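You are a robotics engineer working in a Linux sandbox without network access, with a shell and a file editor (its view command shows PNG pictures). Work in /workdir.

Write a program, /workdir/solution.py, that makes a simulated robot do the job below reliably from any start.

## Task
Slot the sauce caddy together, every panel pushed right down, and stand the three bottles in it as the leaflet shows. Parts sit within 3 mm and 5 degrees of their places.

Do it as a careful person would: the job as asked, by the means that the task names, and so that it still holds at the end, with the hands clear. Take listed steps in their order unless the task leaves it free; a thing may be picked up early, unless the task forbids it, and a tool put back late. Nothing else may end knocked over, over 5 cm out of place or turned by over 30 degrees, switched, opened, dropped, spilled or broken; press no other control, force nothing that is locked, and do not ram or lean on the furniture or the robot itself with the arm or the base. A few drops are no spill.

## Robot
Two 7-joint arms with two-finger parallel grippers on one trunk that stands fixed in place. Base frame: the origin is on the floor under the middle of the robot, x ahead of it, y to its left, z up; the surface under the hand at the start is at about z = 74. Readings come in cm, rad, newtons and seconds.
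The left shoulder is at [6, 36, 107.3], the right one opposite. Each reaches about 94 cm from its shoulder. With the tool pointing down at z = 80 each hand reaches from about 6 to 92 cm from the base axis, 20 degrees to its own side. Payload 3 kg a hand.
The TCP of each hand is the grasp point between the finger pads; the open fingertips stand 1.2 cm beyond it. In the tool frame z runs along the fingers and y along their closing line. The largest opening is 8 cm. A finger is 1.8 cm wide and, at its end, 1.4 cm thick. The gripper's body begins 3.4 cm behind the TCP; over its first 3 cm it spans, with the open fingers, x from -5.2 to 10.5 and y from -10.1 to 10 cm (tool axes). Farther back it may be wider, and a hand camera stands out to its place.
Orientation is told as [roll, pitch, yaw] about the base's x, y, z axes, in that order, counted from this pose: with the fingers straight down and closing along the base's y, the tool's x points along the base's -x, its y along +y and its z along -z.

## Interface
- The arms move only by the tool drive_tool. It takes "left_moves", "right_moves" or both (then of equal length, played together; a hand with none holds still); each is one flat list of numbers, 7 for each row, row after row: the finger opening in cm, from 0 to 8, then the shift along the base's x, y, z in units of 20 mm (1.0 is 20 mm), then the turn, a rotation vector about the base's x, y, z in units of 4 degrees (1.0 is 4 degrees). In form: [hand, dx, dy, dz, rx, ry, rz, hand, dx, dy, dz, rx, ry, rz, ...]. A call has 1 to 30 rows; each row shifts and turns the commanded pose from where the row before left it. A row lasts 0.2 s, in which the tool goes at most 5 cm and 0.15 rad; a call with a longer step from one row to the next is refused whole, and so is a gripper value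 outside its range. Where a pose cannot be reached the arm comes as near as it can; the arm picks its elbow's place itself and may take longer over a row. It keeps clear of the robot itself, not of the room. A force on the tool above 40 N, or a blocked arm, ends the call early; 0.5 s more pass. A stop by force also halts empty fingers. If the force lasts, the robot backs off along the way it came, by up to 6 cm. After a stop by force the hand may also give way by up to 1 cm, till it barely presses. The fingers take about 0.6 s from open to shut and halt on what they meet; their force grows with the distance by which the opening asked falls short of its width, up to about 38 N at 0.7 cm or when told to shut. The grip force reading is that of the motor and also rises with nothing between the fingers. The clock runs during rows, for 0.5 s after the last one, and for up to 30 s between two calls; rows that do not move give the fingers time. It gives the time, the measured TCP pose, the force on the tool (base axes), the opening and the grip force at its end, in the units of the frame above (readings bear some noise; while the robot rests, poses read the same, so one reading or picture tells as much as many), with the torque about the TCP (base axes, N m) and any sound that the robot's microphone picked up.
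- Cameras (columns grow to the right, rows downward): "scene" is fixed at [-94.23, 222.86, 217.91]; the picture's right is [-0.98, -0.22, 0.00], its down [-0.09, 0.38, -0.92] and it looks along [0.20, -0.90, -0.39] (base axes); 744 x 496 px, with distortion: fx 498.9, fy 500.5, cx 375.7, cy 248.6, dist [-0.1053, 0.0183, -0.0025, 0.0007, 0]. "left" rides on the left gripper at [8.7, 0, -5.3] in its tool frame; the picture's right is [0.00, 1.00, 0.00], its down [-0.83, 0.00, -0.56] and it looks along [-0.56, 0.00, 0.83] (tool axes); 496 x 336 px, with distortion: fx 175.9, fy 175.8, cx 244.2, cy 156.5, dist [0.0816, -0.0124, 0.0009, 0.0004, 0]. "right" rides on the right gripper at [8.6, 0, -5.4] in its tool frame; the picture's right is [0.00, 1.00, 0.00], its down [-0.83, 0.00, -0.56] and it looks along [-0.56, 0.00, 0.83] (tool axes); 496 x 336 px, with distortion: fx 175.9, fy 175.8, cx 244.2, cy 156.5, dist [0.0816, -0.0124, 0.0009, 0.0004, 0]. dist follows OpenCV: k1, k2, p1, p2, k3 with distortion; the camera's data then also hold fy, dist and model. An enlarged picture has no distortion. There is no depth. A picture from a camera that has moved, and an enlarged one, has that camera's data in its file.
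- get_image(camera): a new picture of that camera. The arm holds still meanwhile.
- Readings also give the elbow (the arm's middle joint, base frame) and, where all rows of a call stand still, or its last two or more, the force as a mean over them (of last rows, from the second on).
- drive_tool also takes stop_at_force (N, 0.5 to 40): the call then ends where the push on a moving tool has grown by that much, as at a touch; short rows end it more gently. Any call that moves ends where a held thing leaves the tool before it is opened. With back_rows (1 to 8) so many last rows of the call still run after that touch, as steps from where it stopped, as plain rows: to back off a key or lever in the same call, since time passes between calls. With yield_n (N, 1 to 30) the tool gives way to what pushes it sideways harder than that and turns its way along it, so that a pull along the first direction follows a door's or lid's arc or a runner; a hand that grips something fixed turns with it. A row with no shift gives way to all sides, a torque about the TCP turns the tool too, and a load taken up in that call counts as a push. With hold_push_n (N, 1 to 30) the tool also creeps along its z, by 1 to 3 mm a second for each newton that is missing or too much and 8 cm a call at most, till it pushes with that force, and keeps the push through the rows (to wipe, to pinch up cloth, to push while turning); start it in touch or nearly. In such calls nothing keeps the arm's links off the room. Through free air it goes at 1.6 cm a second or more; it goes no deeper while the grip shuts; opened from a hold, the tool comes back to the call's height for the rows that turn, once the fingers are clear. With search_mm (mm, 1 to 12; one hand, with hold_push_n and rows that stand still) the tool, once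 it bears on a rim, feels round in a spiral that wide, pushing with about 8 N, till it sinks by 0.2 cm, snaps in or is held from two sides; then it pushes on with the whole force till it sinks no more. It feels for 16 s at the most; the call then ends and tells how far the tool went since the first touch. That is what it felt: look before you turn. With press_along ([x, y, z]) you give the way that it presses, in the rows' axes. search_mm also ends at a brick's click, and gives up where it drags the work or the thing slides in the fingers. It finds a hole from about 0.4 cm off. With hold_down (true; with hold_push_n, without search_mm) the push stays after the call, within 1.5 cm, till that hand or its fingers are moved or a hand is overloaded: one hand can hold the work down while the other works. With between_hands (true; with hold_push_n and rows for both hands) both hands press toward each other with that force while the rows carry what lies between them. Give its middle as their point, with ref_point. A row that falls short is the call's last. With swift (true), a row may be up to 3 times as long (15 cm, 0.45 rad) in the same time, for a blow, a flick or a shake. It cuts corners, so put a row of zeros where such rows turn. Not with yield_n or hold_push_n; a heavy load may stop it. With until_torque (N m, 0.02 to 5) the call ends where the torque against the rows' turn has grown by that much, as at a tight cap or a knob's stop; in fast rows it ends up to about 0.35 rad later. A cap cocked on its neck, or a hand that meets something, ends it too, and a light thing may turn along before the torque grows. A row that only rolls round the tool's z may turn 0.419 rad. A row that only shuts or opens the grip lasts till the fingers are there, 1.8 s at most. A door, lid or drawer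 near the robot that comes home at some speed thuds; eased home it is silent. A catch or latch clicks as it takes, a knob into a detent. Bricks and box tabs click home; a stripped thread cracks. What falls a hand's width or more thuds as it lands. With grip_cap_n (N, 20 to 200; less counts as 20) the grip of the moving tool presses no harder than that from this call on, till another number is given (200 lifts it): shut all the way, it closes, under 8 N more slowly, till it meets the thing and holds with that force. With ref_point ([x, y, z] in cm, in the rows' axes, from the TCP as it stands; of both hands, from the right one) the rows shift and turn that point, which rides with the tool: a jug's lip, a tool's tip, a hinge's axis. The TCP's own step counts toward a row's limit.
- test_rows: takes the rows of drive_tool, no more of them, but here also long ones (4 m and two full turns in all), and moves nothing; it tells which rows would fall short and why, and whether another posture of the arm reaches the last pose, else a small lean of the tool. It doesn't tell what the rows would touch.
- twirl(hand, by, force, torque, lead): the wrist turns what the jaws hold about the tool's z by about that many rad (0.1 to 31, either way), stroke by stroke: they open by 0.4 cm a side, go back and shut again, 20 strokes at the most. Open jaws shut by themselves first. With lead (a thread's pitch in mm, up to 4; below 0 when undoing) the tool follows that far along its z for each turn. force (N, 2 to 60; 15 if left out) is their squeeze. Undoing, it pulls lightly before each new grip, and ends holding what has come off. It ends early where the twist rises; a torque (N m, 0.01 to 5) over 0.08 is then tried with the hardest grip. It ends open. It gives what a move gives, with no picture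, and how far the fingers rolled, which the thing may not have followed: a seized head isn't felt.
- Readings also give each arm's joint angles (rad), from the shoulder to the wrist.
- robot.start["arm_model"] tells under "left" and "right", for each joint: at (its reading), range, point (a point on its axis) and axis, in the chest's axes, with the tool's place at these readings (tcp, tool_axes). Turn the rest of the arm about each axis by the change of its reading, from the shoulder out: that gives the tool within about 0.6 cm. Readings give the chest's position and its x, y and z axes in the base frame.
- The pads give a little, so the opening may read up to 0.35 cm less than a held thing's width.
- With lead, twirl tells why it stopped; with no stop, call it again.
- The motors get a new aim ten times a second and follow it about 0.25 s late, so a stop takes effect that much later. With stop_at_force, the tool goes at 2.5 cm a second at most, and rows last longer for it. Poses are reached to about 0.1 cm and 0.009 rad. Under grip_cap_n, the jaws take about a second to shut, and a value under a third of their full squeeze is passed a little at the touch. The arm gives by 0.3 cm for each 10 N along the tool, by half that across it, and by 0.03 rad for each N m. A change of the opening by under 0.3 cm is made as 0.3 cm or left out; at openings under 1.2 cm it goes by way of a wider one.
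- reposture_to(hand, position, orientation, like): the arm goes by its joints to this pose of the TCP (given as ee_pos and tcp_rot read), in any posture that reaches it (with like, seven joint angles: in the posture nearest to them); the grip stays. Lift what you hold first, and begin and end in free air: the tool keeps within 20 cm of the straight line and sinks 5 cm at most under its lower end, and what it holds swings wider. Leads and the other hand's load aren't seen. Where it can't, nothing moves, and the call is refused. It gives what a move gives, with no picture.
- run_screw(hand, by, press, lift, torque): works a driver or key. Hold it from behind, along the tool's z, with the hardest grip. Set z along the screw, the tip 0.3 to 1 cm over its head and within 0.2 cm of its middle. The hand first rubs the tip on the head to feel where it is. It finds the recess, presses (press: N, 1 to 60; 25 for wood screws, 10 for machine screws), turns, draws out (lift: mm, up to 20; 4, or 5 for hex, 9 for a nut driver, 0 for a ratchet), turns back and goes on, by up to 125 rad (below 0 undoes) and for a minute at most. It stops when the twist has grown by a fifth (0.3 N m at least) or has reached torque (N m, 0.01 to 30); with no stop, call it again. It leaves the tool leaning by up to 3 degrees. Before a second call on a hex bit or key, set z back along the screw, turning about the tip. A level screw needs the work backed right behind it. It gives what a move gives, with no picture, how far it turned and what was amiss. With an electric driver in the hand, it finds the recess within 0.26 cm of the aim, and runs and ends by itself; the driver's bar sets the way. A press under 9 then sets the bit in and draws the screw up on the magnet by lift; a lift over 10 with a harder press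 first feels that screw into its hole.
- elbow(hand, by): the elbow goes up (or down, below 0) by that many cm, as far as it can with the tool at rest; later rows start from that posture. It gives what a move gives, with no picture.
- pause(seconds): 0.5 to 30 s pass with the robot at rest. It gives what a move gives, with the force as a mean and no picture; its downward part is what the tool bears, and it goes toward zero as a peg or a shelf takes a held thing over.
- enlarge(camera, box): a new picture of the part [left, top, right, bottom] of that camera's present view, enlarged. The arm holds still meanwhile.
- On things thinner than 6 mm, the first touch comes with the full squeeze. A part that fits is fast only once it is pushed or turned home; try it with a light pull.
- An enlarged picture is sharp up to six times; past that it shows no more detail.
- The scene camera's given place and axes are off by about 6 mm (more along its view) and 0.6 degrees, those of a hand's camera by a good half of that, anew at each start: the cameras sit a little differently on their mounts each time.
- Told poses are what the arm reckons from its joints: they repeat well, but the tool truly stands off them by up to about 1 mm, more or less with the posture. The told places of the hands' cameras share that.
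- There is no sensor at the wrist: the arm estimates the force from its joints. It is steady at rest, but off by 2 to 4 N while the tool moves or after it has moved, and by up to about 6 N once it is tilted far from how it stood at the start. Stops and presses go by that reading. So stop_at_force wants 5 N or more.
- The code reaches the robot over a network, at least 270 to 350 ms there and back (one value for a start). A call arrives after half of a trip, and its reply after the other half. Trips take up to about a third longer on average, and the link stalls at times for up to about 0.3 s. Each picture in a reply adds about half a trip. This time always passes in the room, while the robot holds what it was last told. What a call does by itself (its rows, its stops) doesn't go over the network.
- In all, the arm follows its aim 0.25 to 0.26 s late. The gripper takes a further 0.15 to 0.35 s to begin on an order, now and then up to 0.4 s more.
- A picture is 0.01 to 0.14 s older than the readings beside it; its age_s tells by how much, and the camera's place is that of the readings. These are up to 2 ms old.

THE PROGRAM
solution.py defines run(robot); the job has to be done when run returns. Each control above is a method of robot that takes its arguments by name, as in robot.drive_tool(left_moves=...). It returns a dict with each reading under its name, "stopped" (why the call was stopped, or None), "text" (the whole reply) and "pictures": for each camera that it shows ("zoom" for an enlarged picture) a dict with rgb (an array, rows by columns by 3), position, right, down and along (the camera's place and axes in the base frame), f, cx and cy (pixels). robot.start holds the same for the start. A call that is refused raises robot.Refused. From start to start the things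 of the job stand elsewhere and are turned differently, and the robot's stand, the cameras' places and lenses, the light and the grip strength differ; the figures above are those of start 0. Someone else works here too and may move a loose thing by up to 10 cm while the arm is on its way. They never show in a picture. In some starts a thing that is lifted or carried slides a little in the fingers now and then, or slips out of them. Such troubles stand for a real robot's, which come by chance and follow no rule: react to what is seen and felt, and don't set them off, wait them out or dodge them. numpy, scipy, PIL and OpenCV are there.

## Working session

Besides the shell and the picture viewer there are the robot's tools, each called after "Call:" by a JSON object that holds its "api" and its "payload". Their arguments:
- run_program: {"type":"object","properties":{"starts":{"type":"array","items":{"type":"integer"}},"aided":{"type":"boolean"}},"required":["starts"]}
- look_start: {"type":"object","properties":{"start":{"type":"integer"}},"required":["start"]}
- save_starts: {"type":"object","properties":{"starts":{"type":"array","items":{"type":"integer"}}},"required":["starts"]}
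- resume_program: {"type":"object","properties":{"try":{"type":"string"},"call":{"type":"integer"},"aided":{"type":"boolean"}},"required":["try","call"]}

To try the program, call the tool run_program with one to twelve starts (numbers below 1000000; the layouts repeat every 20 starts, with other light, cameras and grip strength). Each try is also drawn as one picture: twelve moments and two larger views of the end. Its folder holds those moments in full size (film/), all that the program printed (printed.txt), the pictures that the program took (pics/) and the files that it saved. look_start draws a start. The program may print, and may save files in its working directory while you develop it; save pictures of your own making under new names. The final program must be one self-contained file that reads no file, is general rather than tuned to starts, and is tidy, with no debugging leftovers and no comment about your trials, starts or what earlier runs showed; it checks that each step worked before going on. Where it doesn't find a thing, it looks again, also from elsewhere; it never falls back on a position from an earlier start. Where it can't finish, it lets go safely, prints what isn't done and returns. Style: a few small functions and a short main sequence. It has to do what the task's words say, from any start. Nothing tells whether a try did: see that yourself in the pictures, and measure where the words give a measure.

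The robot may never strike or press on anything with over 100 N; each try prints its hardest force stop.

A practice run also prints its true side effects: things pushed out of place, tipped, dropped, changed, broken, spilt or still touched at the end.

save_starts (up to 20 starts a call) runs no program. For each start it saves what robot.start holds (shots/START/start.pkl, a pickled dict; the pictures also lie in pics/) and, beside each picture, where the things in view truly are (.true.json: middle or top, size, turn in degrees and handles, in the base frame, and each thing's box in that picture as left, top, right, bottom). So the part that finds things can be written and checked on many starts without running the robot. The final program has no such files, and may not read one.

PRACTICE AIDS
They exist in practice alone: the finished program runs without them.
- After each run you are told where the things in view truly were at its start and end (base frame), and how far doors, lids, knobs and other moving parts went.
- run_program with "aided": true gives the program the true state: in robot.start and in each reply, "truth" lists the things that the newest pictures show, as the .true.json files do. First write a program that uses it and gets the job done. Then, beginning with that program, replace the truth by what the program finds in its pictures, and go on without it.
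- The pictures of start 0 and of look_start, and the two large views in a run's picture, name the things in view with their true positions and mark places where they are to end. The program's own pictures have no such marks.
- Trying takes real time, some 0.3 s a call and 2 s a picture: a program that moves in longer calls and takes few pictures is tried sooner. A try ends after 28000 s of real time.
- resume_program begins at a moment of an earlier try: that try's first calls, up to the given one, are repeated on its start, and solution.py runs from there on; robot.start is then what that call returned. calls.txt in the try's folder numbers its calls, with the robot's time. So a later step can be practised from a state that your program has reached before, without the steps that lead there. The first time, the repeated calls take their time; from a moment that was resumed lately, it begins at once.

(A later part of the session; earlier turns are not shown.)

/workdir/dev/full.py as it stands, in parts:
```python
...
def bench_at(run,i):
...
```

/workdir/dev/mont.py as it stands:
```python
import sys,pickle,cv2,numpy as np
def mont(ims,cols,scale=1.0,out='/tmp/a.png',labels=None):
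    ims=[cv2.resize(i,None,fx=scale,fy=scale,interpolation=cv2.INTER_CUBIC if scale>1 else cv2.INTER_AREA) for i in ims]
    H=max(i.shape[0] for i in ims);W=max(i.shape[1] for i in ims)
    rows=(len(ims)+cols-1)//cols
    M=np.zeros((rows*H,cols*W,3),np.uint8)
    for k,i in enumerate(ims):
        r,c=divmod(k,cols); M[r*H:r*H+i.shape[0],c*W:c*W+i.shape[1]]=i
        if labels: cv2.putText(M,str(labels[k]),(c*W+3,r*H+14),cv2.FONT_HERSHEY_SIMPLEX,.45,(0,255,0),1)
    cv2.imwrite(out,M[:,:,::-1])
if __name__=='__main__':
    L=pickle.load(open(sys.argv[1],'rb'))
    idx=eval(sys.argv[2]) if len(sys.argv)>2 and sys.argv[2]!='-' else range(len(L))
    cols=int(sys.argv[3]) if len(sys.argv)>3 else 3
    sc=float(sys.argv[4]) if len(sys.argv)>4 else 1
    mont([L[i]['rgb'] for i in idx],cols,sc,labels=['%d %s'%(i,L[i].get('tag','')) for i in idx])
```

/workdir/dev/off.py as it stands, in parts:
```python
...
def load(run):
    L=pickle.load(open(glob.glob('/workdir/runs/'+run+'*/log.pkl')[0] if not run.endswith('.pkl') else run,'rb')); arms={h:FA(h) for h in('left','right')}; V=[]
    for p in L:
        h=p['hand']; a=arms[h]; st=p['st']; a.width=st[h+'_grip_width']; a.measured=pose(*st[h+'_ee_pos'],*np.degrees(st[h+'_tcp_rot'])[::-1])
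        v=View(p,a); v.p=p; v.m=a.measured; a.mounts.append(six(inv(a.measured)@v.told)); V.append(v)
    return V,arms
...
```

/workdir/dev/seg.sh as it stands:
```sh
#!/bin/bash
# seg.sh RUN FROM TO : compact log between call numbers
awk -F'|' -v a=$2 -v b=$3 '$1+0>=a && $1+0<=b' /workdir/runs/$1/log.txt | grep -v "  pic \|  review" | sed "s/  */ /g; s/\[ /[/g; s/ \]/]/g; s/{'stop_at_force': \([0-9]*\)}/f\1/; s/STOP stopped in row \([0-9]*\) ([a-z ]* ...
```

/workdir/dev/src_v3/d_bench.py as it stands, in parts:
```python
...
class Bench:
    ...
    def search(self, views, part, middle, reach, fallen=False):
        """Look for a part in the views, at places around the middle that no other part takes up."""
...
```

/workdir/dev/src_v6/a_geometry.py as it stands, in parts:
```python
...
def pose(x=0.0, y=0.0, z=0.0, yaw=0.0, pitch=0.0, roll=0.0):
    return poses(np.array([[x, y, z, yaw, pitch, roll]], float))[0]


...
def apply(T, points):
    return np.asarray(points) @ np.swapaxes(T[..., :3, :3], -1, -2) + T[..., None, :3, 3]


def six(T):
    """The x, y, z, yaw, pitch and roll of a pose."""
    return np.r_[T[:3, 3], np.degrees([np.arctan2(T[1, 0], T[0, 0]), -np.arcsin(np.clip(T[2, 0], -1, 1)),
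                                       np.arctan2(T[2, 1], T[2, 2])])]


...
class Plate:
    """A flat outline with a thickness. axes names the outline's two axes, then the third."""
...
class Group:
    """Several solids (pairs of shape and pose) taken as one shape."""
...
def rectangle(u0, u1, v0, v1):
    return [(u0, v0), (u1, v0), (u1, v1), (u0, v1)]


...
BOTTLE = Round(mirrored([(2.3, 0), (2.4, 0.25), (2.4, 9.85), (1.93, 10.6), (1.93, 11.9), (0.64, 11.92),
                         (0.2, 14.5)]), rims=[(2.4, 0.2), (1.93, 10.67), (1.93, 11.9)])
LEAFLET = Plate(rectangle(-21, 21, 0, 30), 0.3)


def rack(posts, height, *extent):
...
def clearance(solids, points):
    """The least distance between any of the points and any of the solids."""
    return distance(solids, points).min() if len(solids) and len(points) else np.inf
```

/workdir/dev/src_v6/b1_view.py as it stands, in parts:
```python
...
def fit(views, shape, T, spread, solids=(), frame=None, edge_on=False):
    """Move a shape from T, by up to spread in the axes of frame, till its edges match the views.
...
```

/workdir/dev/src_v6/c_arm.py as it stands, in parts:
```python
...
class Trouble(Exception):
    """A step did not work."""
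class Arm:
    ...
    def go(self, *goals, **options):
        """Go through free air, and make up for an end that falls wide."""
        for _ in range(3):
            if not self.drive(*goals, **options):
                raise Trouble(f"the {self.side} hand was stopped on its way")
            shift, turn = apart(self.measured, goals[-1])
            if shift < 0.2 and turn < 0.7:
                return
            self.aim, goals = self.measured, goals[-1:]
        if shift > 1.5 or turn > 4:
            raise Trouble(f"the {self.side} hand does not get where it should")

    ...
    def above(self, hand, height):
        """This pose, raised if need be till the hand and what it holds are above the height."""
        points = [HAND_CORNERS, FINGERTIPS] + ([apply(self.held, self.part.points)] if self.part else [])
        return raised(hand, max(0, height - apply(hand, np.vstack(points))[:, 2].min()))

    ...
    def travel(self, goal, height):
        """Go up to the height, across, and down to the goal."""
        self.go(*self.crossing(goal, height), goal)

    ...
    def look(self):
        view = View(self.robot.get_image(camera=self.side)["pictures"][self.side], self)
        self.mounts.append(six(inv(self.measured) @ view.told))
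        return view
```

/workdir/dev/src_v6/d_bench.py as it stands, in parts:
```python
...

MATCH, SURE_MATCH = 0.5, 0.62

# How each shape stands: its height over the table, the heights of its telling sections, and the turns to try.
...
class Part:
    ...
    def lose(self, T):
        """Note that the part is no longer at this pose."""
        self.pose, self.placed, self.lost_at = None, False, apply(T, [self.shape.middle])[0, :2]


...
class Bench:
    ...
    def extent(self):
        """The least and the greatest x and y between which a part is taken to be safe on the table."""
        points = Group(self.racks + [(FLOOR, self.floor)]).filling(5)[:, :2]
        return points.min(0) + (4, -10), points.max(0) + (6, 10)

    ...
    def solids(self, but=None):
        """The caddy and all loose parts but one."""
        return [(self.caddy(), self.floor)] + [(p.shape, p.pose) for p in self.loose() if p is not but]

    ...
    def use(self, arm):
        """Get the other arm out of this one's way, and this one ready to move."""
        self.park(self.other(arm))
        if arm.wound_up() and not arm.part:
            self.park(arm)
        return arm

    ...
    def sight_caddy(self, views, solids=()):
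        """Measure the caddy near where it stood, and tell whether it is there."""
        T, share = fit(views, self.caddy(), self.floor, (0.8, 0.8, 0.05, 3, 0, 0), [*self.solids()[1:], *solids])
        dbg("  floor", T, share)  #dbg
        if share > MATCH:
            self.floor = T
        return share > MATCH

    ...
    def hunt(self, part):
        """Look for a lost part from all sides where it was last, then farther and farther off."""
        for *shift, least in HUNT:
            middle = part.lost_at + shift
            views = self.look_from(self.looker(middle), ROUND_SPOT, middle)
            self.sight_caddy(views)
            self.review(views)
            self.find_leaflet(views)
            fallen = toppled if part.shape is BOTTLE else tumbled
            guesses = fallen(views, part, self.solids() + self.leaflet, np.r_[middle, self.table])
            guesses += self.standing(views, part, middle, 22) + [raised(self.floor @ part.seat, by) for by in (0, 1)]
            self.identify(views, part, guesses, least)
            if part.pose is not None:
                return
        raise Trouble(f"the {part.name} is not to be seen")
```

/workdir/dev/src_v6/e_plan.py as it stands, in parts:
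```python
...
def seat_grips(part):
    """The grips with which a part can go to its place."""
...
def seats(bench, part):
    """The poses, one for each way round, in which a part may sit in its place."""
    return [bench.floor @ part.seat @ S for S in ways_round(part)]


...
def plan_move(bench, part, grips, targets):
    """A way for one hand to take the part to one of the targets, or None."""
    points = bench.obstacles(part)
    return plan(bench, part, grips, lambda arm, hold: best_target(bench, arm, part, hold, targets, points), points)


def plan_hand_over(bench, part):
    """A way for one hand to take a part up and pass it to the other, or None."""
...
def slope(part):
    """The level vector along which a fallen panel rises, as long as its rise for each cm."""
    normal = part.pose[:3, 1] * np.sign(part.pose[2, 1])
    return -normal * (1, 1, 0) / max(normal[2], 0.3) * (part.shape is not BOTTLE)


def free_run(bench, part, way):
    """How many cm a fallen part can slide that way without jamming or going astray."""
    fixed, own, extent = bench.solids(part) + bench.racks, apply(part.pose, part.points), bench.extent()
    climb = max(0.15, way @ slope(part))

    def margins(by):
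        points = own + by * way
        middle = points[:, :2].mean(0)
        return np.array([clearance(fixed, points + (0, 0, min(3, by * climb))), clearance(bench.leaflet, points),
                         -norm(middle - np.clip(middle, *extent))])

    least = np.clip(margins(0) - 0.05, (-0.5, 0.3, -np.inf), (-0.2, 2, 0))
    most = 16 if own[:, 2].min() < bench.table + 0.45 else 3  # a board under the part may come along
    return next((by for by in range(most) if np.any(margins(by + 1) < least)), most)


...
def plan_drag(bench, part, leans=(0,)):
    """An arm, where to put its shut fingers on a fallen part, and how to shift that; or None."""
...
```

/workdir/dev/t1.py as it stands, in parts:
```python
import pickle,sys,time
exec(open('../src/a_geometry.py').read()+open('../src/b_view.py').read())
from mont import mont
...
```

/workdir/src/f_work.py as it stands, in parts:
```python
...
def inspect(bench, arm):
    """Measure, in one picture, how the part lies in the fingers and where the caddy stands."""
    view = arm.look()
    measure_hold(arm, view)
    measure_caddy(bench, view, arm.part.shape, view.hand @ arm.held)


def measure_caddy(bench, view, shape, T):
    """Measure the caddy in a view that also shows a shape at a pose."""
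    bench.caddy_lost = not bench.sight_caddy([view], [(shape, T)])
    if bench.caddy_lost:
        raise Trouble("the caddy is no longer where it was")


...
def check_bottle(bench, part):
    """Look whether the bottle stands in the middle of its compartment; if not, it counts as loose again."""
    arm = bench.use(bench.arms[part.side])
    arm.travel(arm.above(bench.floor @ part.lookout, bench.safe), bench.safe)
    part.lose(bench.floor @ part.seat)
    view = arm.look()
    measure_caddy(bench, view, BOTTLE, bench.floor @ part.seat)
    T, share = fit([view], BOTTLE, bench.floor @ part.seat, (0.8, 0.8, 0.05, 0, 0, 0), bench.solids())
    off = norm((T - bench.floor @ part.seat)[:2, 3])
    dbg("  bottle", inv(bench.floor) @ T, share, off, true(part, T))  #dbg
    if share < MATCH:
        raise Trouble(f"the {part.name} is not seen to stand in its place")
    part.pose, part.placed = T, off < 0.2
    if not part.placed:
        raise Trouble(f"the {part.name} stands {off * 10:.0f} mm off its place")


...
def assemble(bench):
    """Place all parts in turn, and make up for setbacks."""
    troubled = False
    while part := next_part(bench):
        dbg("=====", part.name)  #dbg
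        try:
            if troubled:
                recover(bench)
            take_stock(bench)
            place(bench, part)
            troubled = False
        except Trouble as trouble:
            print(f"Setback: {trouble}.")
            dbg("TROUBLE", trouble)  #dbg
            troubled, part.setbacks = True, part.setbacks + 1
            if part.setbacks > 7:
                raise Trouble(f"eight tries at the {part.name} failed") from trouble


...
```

```bash
cd /workdir; grep "  pic" runs/041_start76/log.txt | awk -F'|' '$1>480 && $1<690' | tr '\n' ' ' | sed 's/  */ /g' | cut -c1-900; echo; dev/seg.sh 041_start76 574 700 150 | grep -v "^[0-9]*|[0-9]* [lr] \|  floor\|held\|pick view" | head -40; python3 dev/mont.py runs/041_start76/log.pkl "[113,114,116,117]" 2 1.3
```

```text
487|1072 pic 113 right 492|1082 pic 114 right 496|1091 pic 115 right 500|1099 pic 116 right 504|1108 pic 117 right 508|1118 pic 118 right 516|1153 pic 119 left 516|1153 pick view [ 61.94 25.62 76.13 88.44 -72.54 93.74] 0.93 true [0.12 0.03 0.42] t90 518|1156 pic 120 left 518|1156 pick view [ 62.13 25.63 76.32 89.87 -74.93 92.46] 0.77 true [-0.07 -0.01 0.16] t90 523|1165 pic 121 left 525|1173 pic 122 left 532|1188 pic 123 left 532|1188 pick view [ 68.29 26.17 73.78 -29.89 -0. 0. ] 0.8 true [-0.09 -0.07 0.17] t0 534|1191 pic 124 left 534|1191 pick view [ 68.26 26.18 73.85 -28.68 -0. 0. ] 0.82 true [-0.06 -0.08 0.1 ] t0 539|1199 pic 125 left 552|1228 pic 126 right 557|1239 pic 127 right 561|1247 pic 128 right 565|1255 pic 129 right 569|1264 pic 130 right 573|1274 pic 131 right 579|1303 pic 132 left 579|1303 pick view [ 54.6 14.09 74.81 -46.3 -0. 0. ] 0.81 true [-0.1 -0.09 0.04] t0 581|1305 

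577|1299 plan mayonnaise bottle left 0.41 grip [0. 0. 11.95 0. -0. 0.] pick [54.38 14.01 86.73 -48.15 -0. 0.] place [45.7 -20.41 87.22 -98.51 -0. 0.] 
586|1313 seat 0.63
587|1313 carry [90. 91. 92. 95. 102. 102. 102. 102.]
589|1320 floor [49.87 -14.06 74.6 -98.47 -0. 0.] 0.67
591|1325 floor [49.9 -14.06 74.58 -98.51 -0. 0.] 0.75
592|1329 aim [45.75 -20.36 87.24 -8.19 -0. 0.02] off [-0.13 -0.02 6.15 -0.12 0.11 -0.13]
593|1334 left 0.59
597|1339 floor [49.88 -14.05 74.58 -98.5 -0. 0.] 0.74
597|1339 bottle [6.88 -3.17 0.76 0. -0. 0.] 0.83 0.1 [-0.03 -0.12 0.01] t0
597|1339 ===== ketchup bottle
597|1339 TROUBLE no grip on the ketchup bottle leaves the hand room
597|1339 ===== mustard bottle
600|1344 plan mustard bottle left 22.31 grip [0. 0. 11.95 0. -30. 0.] pick [60.9 11.05 77.08 82.73 60.31 -0.32] place [46.82 -13.59 87.23 -8.5 -30. 0.
609|1360 seat 2.49
610|1360 carry [82. 87. 88. 90. 91. 93. 96. 96. 95. 96. 97. 98. 100. 101. 102. 103. 103.]
612|1370 floor [49.77 -14.08 74.67 -98.5 -0. 0.] 0.7
615|1376 floor [49.89 -14.12 74.63 -98.55 -0. 0.] 0.75
616|1380 aim [46.2 -13.61 87.46 -8.75 -29.49 0.35] off [0.01 0.01 6.2 0.07 0.21 0.05]
617|1385 left 0.49
621|1390 floor [49.9 -14.11 74.62 -98.54 -0. 0.] 0.78
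621|1390 bottle [-0.01 -3.37 0.79 -0. -0. 0.] 0.92 0.27 [0.13 -0.1 -0.06] t0
621|1390 TROUBLE the mustard bottle stands 3 mm off its place
621|1390 ===== mustard bottle
624|1394 plan mustard bottle left 6.05 grip [0. 0. 11.95 0. -15. 0.] pick [46.57 -13.6 87.36 -23.54 -15. 0.] place [46.83 -13.65 87.27 -8.54 -15. 0.] 
632|1407 TROUBLE the left hand was stopped on its way
632|1407 ===== mustard bottle
662|1463 floor [49.74 -14.15 74.57 -98.55 -0. 0.] 0.69
662|1463 search mustard bottle [46.61 -13.7 75.24 -3.47 -0. 0.] 0.81 True [0.81 0.81 0.59 0.59 0.56] [0.09 0. 0.11] t0
664|1485 plan mustard bottle left 6.65 grip [0. 0. 11.95 0. -15. 0.] pick [46.61 -13.7 87.19 -33.47 -15. 0.] place [46.67 -13.68 87.22 -8.55 -15. 0.] 
674|1503 seat 5.65
675|1503 carry [102. 102. 102.]
677|1508 floor [49.86 -14.1 74.63 -98.54 -0. 0.] 0.74
679|1512 floor [49.87 -14.11 74.62 -98.57 -0. 0.] 0.77
680|1516 aim [46.82 -13.68 87.26 -8.65 -15.01 0.43] off [-0.01 0.05 6.09 -0.1 -0. 0.08]
681|1521 left 0.55
685|1526 floor [49.88 -14.08 74.64 -98.56 -0. 0.] 0.77
685|1526 bottle [0.03 -3.15 0.79 0. -0. 0.] 0.84 0.06 [0.04 -0.15 -0.09] t0
685|1526 ===== ketchup bottle
685|1526 TROUBLE no grip on the ketchup bottle leaves the hand room
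685|1526 ===== ketchup bottle
```

View /tmp/a.png

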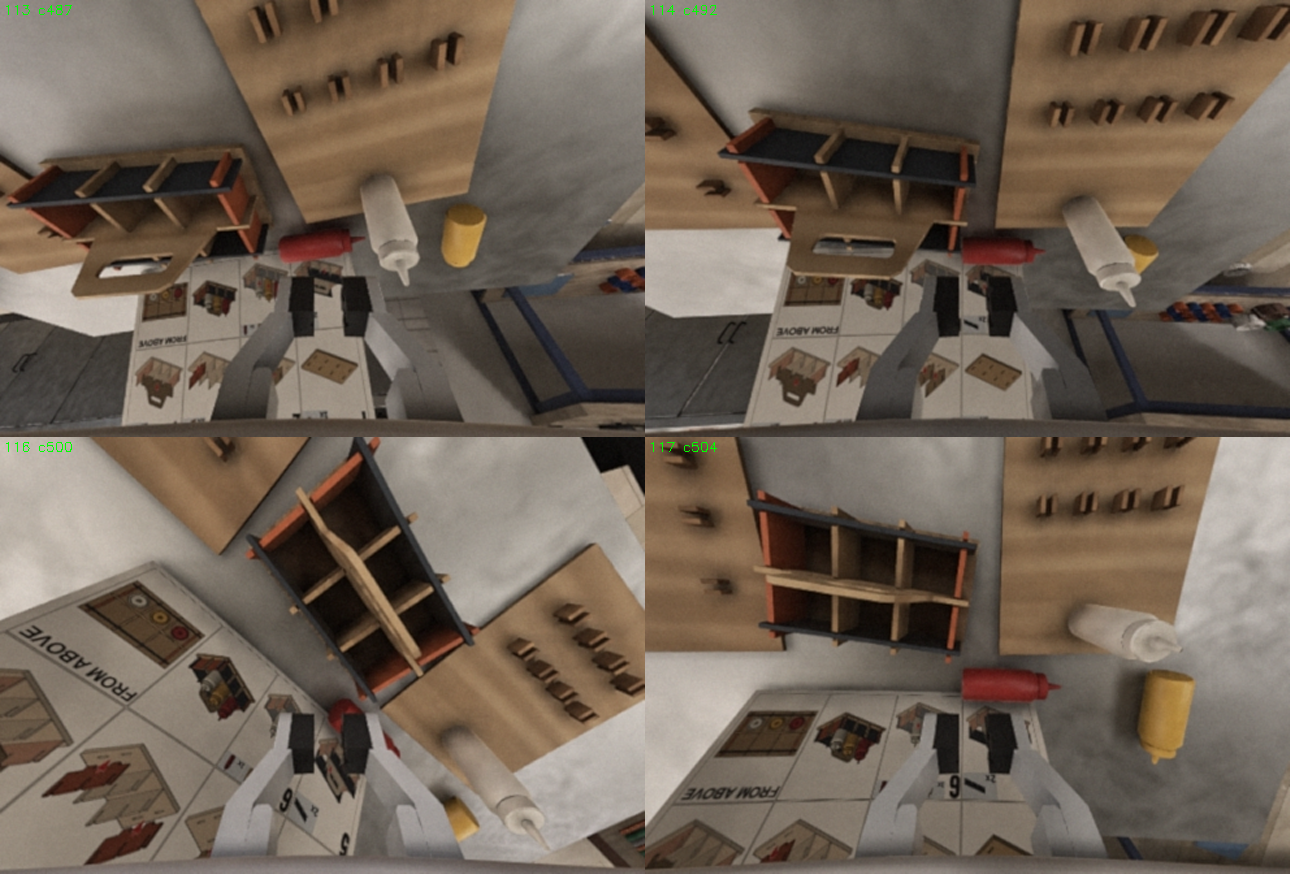

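```bash
cd /workdir; cat > /tmp/td.py <<'E'
exec(open('/workdir/dev/full.py').read())
run,i,k=sys.argv[1],int(sys.argv[2]),int(sys.argv[3])
b,V=bench_at(run,i); part=b.parts[k]; T=part.pose
print(apply(T,[(0,0,0),(0,0,12)]),[ (t['name'][:6],t['centre'],t['yaw']) for v in V[i-8:i+1] for t in v.p['truth'] if t['name'] in (part.name,'sauce caddy leaflet')][-2:], six(b.leaflet[0][1]), b.extent())
own=apply(T,part.points); print('leaf',clearance(b.leaflet,own),'fixed',clearance(b.solids(part)+b.racks,own))
print([(t,free_run(b,part,pose(yaw=t)[:3,0])) for t in range(0,360,20)])
print('move',bool(plan_move(b,part,seat_grips(part),seats(b,part)))); part.pose=T
print('over',bool(plan_hand_over(b,part))); part.pose=T
w=plan_drag(b,part); print('drag',w and (w[0].side,six(w[1]),w[2]))
E
python3 /tmp/td.py 041_start76 -1 7; python3 /tmp/td.py 041_start78 135 7
```

```text
[[64.05 -3.29 75.7 ]
 [65.18  8.62 76.52]] [] [ 65.67 -13.28  74.27 -90.64  -0.   -29.5 ] (array([ 31.19, -64.07]), array([65.96, 36.22]))
leaf -0.14137632847756051 fixed 2.403704810312713
[(0, 0), (20, 0), (40, 0), (60, 0), (80, 0), (100, 0), (120, 0), (140, 0), (160, 0), (180, 0), (200, 0), (220, 0), (240, 0), (260, 0), (280, 0), (300, 0), (320, 0), (340, 0)]
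move False
over False
drag None
[[ 76.32  -0.53  76.36]
 [ 76.86 -12.52  76.23]] [('ketchu', [76.6, -7.8, 76.4], -177.0), ('sauce ', [95.9, -9.8, 87.3], -87.0)] [ 86.49 -10.16  74.42 -87.22  -0.   -29.5 ] (array([ 49.93, -69.77]), array([87.15, 37.01]))
leaf 7.36415848682804 fixed 2.1500153108784743
[(0, 5), (20, 5), (40, 7), (60, 2), (80, 2), (100, 2), (120, 2), (140, 4), (160, 3), (180, 2), (200, 2), (220, 4), (240, 6), (260, 13), (280, 16), (300, 12), (320, 7), (340, 6)]
move False
over False
    shift 3.0 [ -0.55 -15.99   0.  ]
    shift 17.12 [2.19 2.05 0.  ]
    shift 17.2 [2.81 1.05 0.  ]
    shift 17.34 [ 3.  -0.1  0. ]
    shift 17.36 [ 2.73 -1.24  0.  ]
    shift 17.77 [ 2.05 -2.19  0.  ]
    shift 18.79 [ 2.11 -5.62  0.  ]
    shift 18.79 [ 4.1  -4.38  0.  ]
drag ('right', array([ 76.65,  -6.03,  79.9 , 150.  ,  -0.  ,   0.  ]), array([ -0.55, -15.99,   0.  ]))
```

```bash
cd /workdir; python3 - <<'E'
def sub(f,a,b):
    s=open(f).read(); assert s.count(a)==1,(f,a,s.count(a)); open(f,'w').write(s.replace(a,b))
f='src/e_plan.py'
sub(f,'''    climb = max(0.15, way @ slope(part))
''','''    climb, leaflet = max(0.15, way @ slope(part)), [(LEAFLET_STAND, T) for _, T in bench.leaflet]
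''')
sub(f,"clearance(bench.leaflet, points),\n","clearance(leaflet, points),\n")
sub(f,"least = np.clip(margins(0) - 0.05, (-0.5, 0.3, -np.inf), (-0.2, 2, 0))","least = np.clip(margins(0) - 0.05, (-0.5, -np.inf, -np.inf), (-0.2, 2, 0))")
sub('src/a_geometry.py',"LEAFLET = Plate(rectangle(-21, 21, 0, 30), 0.3)\n","LEAFLET = Plate(rectangle(-21, 21, 0, 30), 0.3)\nLEAFLET_STAND = Group([(Plate(rectangle(-21, 21, -5, 30), 10), pose(y=4.85))])  # with the room behind it\n")
f='src/c_arm.py'
sub(f,'''        """Go through free air, and make up for an end that falls wide."""
        for _ in range(3):
''','''        """Go through free air, and make up for an end that falls wide, for as long as that helps."""
        misses = [np.inf] * 2
        for _ in range(40):
''')
sub(f,'''            if shift < 0.2 and turn < 0.7:
                return
            self.aim, goals = self.measured, goals[-1:]
''','''            misses.append(max(shift / 0.2, turn / 0.7))
            if misses[-1] < 1:
                return
            self.aim, goals = self.measured, goals[-1:]
            if misses[-1] > misses[-3] - 0.7:
                break
''')
f='src/f_work.py'
sub(f,'''            if part.setbacks > 7:
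                raise Trouble(f"eight tries at''','''            if part.setbacks >= 12:
                raise Trouble(f"twelve tries at''')
E
python3 /tmp/td.py 041_start76 -1 7 | tail -12
python3 - <<'E'
import re,glob,numpy as np
for f in sorted(glob.glob('/workdir/runs/041*/log.txt')):
    name='';plan='';held=[];aim='';left='';meet=''
    for l in open(f):
        l=re.sub(r'\s+',' ',l.strip()).replace('[ ','[').replace(' ]',']').replace('-0. ','0 ').replace('0. ','0 ');tag,_,r=l.partition(' ')
        if r.startswith('plan'): m=re.search(r'plan (\w+) \w+ (\w+) \S+ grip \[([^\]]*)\]',r); name=m[1][:3]+' '+m[2][0]; plan=m[3].split()[4]; held=[]; meet=''
        if r.startswith('meeting'): meet='M'
        if r.startswith('held'): held=r
        if r.startswith('left'): left=r
        if r.startswith('aim'): aim=r
        if r.startswith('bottle'):
            off=float(re.search(r'\] \S+ (\S+)',r)[1])
            if off>.19 and held: print(f[-16:-8],tag.split('|')[0],name,'lean',plan,meet,held[5:],'| yaw',aim.split()[4],left,'|',re.sub(r' 0\S* 0 0 0\.?\]',']',r[7:]))
            held=[]
E
```

```text
[(0, 0), (20, 0), (40, 0), (60, 0), (80, 0), (100, 16), (120, 16), (140, 4), (160, 4), (180, 4), (200, 3), (220, 4), (240, 6), (260, 16), (280, 0), (300, 0), (320, 0), (340, 0)]
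move False
over False
    shift -11.8 [-7.87 13.93  0.  ]
    shift -11.6 [-4.92  8.71  0.  ]
    shift -10.27 [-1.94 15.88  0.  ]
    shift -8.56 [-1.21  9.93  0.  ]
    shift -7.61 [-2.95  5.22  0.  ]
    shift -5.22 [-2.36  1.85  0.  ]
    shift -5.16 [-0.73  5.96  0.  ]
    shift -4.58 [-1.48  2.61  0.  ]
drag ('left', array([65.14,  2.11, 79.67,  0.  , -0.  ,  0.  ]), array([-7.87, 13.93,  0.  ]))
_start69 487 ket l lean 90 M [0.01 -0.01 -11.97 -0.48 0.12 -0.1] 0.6 true [-0.14 -0.05 0.18] t1 0 | yaw 0.81 left 0.32 | [-6.89 -3.51] 0.84 0.42 [0.17 -0.05 -0.13] t0
_start69 591 may l lean 0  [0.05 -0.1 -11.89 0.5 0 -0.56] 0.64 true [-0.1 -0.05 -0.04] t0 0 | yaw -90.23 left 0.41 | [6.5 -3.03] 0.91 0.31 [-0.05 -0.04 -0.08] t0
_start70 451 mus l lean -15.  [-3.4 0.03 -12.62 0.25 14.71 0.18] 0.55 true [-0.07 0.05 0.] t0 2 | yaw -1.47 left 0.64 | [0.03 -3.33] 0.92 0.23 [0.04 0.06 -0.05] t0
_start71 447 ket l lean -15.  [-3.18 -0.06 -11.77 0.48 15.03 -0.01] 0.7 true [0 -0.01 -0.] t1 0 | yaw 1.12 left 0.5 | [-6.88 -3.36] 0.9 0.27 [0.14 -0.02 -0.13] t0
_start71 595 mus l lean -15.  [-3.07 0.08 -11.42 -0.26 15.01 -0.04] 0.56 true [0.06 -0.05 -0.11] t1 0 | yaw 1.82 left 0.54 | [-0.02 -3.29] 0.88 0.2 [0.22 0.02 -0.2] t0
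_start72 624 may r lean -90 M [0.01 0.1 -11.9 -179.75 0.02 -0.1] 0.63 true [-0.05 0.06 0.05] t0 0 | yaw -88.07 left 0.41 | [6.5 -3.11] 0.92 0.3 [0 -0.07 -0.1] t0
_start74 440 ket l lean 0  [0.32 0.01 -12.36 0.28 2.75 -0.1] 0.62 true [-0.07 0.29 0.36] t2 0 | yaw -94. left 0.31 | [-6.77 -2.85] 0.79 0.25 [-0.1 -0.09 0.05] t0
_start75 484 ket r lean -90 M [0.19 -0.09 -11.86 179.41 0.06 0.33] 0.63 true [-0.05 0.3 0.17] t2 0 | yaw -98.89 left 0.46 | [-7.5 -2.77] 0.85 0.77 [-0.06 -0.01 0.02] t0
_start75 548 mus l lean -90 M [-6.42 0.05 -9.96 0.47 31.89 0.4] 0.66 true [-0.01 0.02 -0.15] t0 0 | yaw -9.94 left 0.7 | [-0.06 -3.33] 0.86 0.24 [0.25 -0.07 -0.15] t0
_start75 698 may l lean -30  [-5.99 -0.41 -10.53 3.5 30.32 -0.53] 0.38 true [0.13 0.03 -0.08] t2 0 | yaw -14.1 left 0.87 | [6.4 -3.22] 0.89 0.42 [0.06 0.05 -0.03] t0
_start76 621 mus l lean -30  [-5.43 -0.02 -10.86 0.04 29.49 -0.28] 0.67 true [-0.61 0.01 0.26] t2 0 | yaw -8.75 left 0.49 | [-0.01 -3.37] 0.92 0.27 [0.13 -0.1 -0.06] t0
_start77 468 mus l lean -90 M [-6.1 0.02 -10.2 0.13 30.11 -0.26] 0.61 true [-0.01 -0.24 -0.02] t2 0 | yaw 76.28 left 0.63 | [-0.14 -3.62] 0.86 0.54 [0.1 0.14 -0.06] t0
_start79 501 mus l lean -15.  [-2.94 0.08 -11.68 -5.04 15.59 -0.37] 0.62 true [-0.2 0.04 -0.14] t0 0 | yaw 17.32 left 0.5 | [0.07 -3.47] 0.91 0.38 [0.18 0.17 -0.26] t0
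```

```bash
cd /workdir; cat dev/enderr.py; python3 dev/enderr.py 041 035 028 027
```

```text
import sys,glob,pickle,numpy as np
np.set_printoptions(precision=2,suppress=True,linewidth=200)
for pat in sys.argv[1:]:
  for f in sorted(glob.glob('/workdir/runs/'+pat+'*/log.pkl')):
    L=pickle.load(open(f,'rb')); out=[]
    for p in L[20:]:
        fl=[t for t in p['truth'] if t['name']=='caddy floor']
        if not fl: continue
        fl=fl[0]; a=np.radians(fl['yaw'] if 'yaw' in fl else fl['turn']); R=np.array([[np.cos(a),np.sin(a)],[-np.sin(a),np.cos(a)]]); row={}
        for t in p['truth']:
            if 'bottle' in t['name'] and abs(t['centre'][2]-82.65)<.15:
                q=R@(np.array(t['centre'][:2])-fl['centre'][:2]); s=np.array([np.round(q[0]/6.8)*6.8,np.sign(q[1])*3.1])
                if abs(q[0])<9 and abs(q[1])<5: row[t['name'][:3]]=np.round((q-s)*-np.sign(q[1])*10,1).tolist()
        if row and (not out or any(k not in out[-1][1] or np.abs(np.subtract(row[k],out[-1][1][k])).max()>.6 for k in row)): out.append((p['tag'],row))
    print(f.split('/')[-2],' '.join('%s:%s'%(c,''.join('%s(%.1f,%.1f)'%(k[:2],*v) for k,v in r.items())) for c,r in out))
041_start68 c496:ke(0.3,0.2) c570:ke(0.3,0.2)mu(-0.1,-1.4) c626:ke(0.3,0.2)mu(-0.1,-1.4)ma(0.7,-2.1)
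041_start69 c487:ke(0.0,-3.0) c511:ke(1.0,1.0) c570:ke(1.0,1.0)mu(-0.0,-0.0) c591:ke(1.0,1.0)mu(-0.0,-0.0)ma(-3.0,1.0) c614:ke(1.0,1.0)mu(-0.0,-0.0)ma(1.0,1.0)
041_start70 c430:ke(-0.5,-0.2) c451:ke(-0.5,-0.2)mu(0.6,-1.0) c474:ke(-0.5,-0.2)mu(-0.5,-0.0) c495:ke(-0.5,-0.2)mu(0.5,0.0) c551:ke(-0.5,-0.2)mu(0.5,0.0)ma(-0.5,0.2)
041_start71 c447:ke(-0.1,-0.6) c470:ke(-1.1,1.4) c529:ke(-1.1,1.4)ma(0.9,-0.4) c595:ke(-1.1,1.4)mu(-0.1,-0.0)ma(0.9,-0.4)
041_start72 c429:ke(0.9,0.3) c508:ke(0.9,0.3)mu(0.9,-0.1) c624:ke(0.9,0.3)mu(0.9,-0.1)ma(-3.1,-0.3) c647:ke(0.9,0.3)mu(0.9,-0.1)ma(-0.1,-0.4)
041_start73 c483:ke(0.5,0.4) c555:ke(0.5,0.4)mu(1.6,0.0) c576:ke(0.5,0.4)mu(1.6,0.0)ma(-2.2,-1.6)
041_start74 c440:ke(0.8,2.2) c463:ke(-0.0,0.2) c519:ke(-0.0,0.2)mu(1.2,0.0) c540:ke(-0.0,0.2)mu(1.2,0.0)ma(0.4,-0.3)
041_start75 c484:ke(-7.4,3.5) c507:ke(1.4,-0.0) c548:ke(1.4,-0.0)mu(-0.7,0.4) c567:ke(1.4,-0.0)mu(0.5,-0.4) c603:ke(1.4,-0.0)mu(-0.1,2.6) c698:ke(1.4,-0.0)mu(-0.1,2.6)ma(-3.8,0.7)
041_start76 c597:ma(0.6,0.4) c621:mu(-0.1,-0.4)ma(0.6,0.4) c685:mu(0.7,0.7)ma(0.6,0.4)
041_start77 c385:ke(0.0,0.9) c468:ke(0.0,0.9)mu(-1.1,-4.2) c492:ke(0.0,0.9)mu(2.1,-0.3) c549:ke(0.0,0.9)mu(2.1,-0.3)ma(-0.4,0.4) c578:ke(0.0,0.9)mu(-0.1,0.2)ma(-0.4,0.4)
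041_start78 c551:mu(0.5,1.9)
041_start79 c480:ke(2.1,0.0) c501:ke(2.1,0.0)mu(1.0,-2.9) c525:ke(2.1,0.0)mu(-0.4,0.4) c606:ke(2.1,0.0)mu(-0.4,0.4)ma(2.2,0.7)
035_start62 
035_start63 c466:ke(0.5,0.2) c548:ke(0.5,0.2)mu(0.4,-1.0) c570:ke(0.5,0.2)mu(-0.5,2.0)
035_start64 
035_start65 c590:ke(-2.7,0.7) c613:ke(-0.7,0.6) c690:ke(-0.7,0.6)mu(-0.8,-3.0) c714:ke(-0.7,0.6)mu(-0.6,-0.0) c737:ke(-0.7,0.6)mu(-0.6,-0.0)ma(-0.6,-0.6)
035_start66 c466:mu(-0.7,-1.0) c487:mu(-0.7,-1.0)ma(-0.6,-0.6)
035_start67 c538:ke(-0.7,0.8) c558:ke(-1.1,4.0) c611:ke(-1.1,4.0)mu(-1.6,0.2) c669:ke(-1.1,4.0)mu(-1.6,0.2)ma(-0.3,1.7) c692:ke(-1.1,4.0)mu(-1.6,0.2)ma(0.1,0.8) c717:ke(-0.7,3.1)mu(-1.6,0.2)ma(0.1,0.8) c740:ke(-0.3,2.2)mu(-1.6,0.2)ma(0.1,0.8)
028_start56 
028_start57 
028_start58 c352:ke(0.6,-1.4)
028_start59 c344:ke(0.2,0.4) c367:ke(0.2,0.4)mu(1.4,-1.0) c411:ke(0.2,0.4)mu(1.4,-1.0)ma(-1.7,1.6) c438:ke(0.2,0.4)mu(-0.9,2.6)ma(-1.7,1.6) c463:ke(0.2,0.4)mu(0.6,0.2)ma(-1.7,1.6)
028_start60 c350:ke(0.4,-0.6) c390:ke(0.4,-0.6)mu(-0.5,0.2)
028_start61 c376:ke(-2.0,1.5) c399:ke(1.0,0.6) c466:ke(1.0,0.6)mu(0.1,-0.0) c487:ke(1.0,0.6)mu(0.1,-0.0)ma(-2.9,0.3) c510:ke(1.0,0.6)mu(0.1,-0.0)ma(-0.9,0.3)
027_start50 
027_start51 
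027_start52 c401:ke(0.9,0.3) c458:ke(0.9,0.3)mu(2.0,0.9) c479:ke(0.9,0.3)mu(2.0,0.9)ma(-0.1,-0.4)
027_start53 
027_start54 
027_start55 c362:ke(0.4,-0.2)
```

```bash
cd /workdir; cat > /tmp/be.py <<'E'
import sys,glob,pickle,re,numpy as np
np.set_printoptions(precision=2,suppress=True,linewidth=200)
E=[]
for pat in sys.argv[1:]:
  for f in sorted(glob.glob('/workdir/runs/'+pat+'*/log.txt')):
    L=None
    for l in open(f):
        m=re.search(r'  pic (\d+)',l)
        if m: pic=int(m[1])
        m=re.search(r'=====\s(.*)',l)
        if m: name=m[1].strip()
        m=re.search(r'\d   bottle \[([^\]]*)\] (\S+)',l)
        if m:
            L=L or pickle.load(open(f[:-3]+'pkl','rb')); p=L[pic]; est=np.array(m[1].split(),float)[:2]
            fl=[t for t in p['truth'] if t['name']=='caddy floor']; bt=[t for t in p['truth'] if t['name']==name]
            if not fl or not bt or float(m[2])<.5: continue
            F=p['state']['floor']; R=F[:2,:2].T; q=R@(np.array(bt[0]['centre'][:2])-fl[0]['centre'][:2])
            h=p['hand']; rot=np.degrees(p['st'][h+'_tcp_rot']); a=np.radians(rot[2]); H=np.array([[np.cos(a),np.sin(a)],[-np.sin(a),np.cos(a)]])
            e=H@R.T@(est-q); E.append([*e,*(est-q),rot[1],np.hypot(*(q-[np.round(q[0]/6.8)*6.8,-3.1])),np.hypot(*(est-[np.round(q[0]/6.8)*6.8,-3.1]))])
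E=np.array(E); print(len(E),'hand frame mean',E[:,:2].mean(0),'sd',E[:,:2].std(0),'floor frame mean',E[:,2:4].mean(0),'sd',E[:,2:4].std(0))
for lo,hi in ((-5,5),(-20,-5),(-40,-20)):
    s=E[(E[:,4]>lo)&(E[:,4]<=hi)]; print(lo,hi,len(s),s[:,:4].mean(0),s[:,:4].std(0))
ok=E[E[:,6]<.2]; print('accepted',len(ok),'true off sorted',np.sort(ok[:,5])[-10:])
E
python3 /tmp/be.py 041 035 03[679] 040 028 027
```

```text
120 hand frame mean [-0.04  0.01] sd [0.06 0.04] floor frame mean [-0.02 -0.03] sd [0.05 0.07]
-5 5 81 [-0.03  0.01 -0.02 -0.  ] [0.05 0.05 0.05 0.05]
-20 -5 32 [-0.06  0.01 -0.02 -0.06] [0.06 0.04 0.03 0.06]
-40 -20 7 [-0.14  0.01 -0.01 -0.14] [0.08 0.03 0.03 0.08]
accepted 95 true off sorted [0.2  0.2  0.2  0.21 0.21 0.22 0.22 0.23 0.26 0.26]
```

```bash
cd /workdir; python3 - <<'E'
def sub(f,a,b):
    s=open(f).read(); assert s.count(a)==1,(f,a,s.count(a)); open(f,'w').write(s.replace(a,b))
f='src/f_work.py'
sub(f,'''    arm = bench.use(bench.arms[part.side])
    arm.travel(arm.above(bench.floor @ part.lookout, bench.safe), bench.safe)
    part.lose(bench.floor @ part.seat)
    view = arm.look()
    measure_caddy(bench, view, BOTTLE, bench.floor @ part.seat)
    T, share = fit([view], BOTTLE,''','''    arm, views = bench.use(bench.arms[part.side]), []
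    for aside in (-3.5, 3.5):
        arm.travel(arm.above(bench.floor @ part.lookout @ pose(y=aside), bench.safe), bench.safe)
        views.append(arm.look())
    part.lose(bench.floor @ part.seat)
    measure_caddy(bench, views, BOTTLE, bench.floor @ part.seat)
    T, share = fit(views, BOTTLE,''')
sub(f,"measure_caddy(bench, view, arm.part.shape,","measure_caddy(bench, [view], arm.part.shape,")
sub(f,'''def measure_caddy(bench, view, shape, T):
    """Measure the caddy in a view that also shows a shape at a pose."""
    bench.caddy_lost = not bench.sight_caddy([view], [(shape, T)])''','''def measure_caddy(bench, views, shape, T):
    """Measure the caddy in views that also show a shape at a pose."""
    bench.caddy_lost = not bench.sight_caddy(views, [(shape, T)])''')
sub(f,'''            if part.setbacks >= 12:
                raise Trouble(f"twelve tries at the {part.name} failed") from trouble
''','''            if any(p.setbacks >= PATIENCE for p in bench.parts):
                raise
''')
sub('src/d_bench.py','''        raise Trouble(f"the {part.name} is not to be seen")''','''        part.setbacks += PATIENCE // 3
        raise Trouble(f"the {part.name} is not to be seen")''')
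sub('src/d_bench.py','''MATCH, SURE_MATCH = 0.5, 0.62
''','''MATCH, SURE_MATCH = 0.5, 0.62  # shares of a thing's edges that the pictures have to show
PATIENCE = 12  # setbacks with one part before the job is given up
''')
E
./build.sh dev dev/x_move.py
```

```text
1807 solution.py
```

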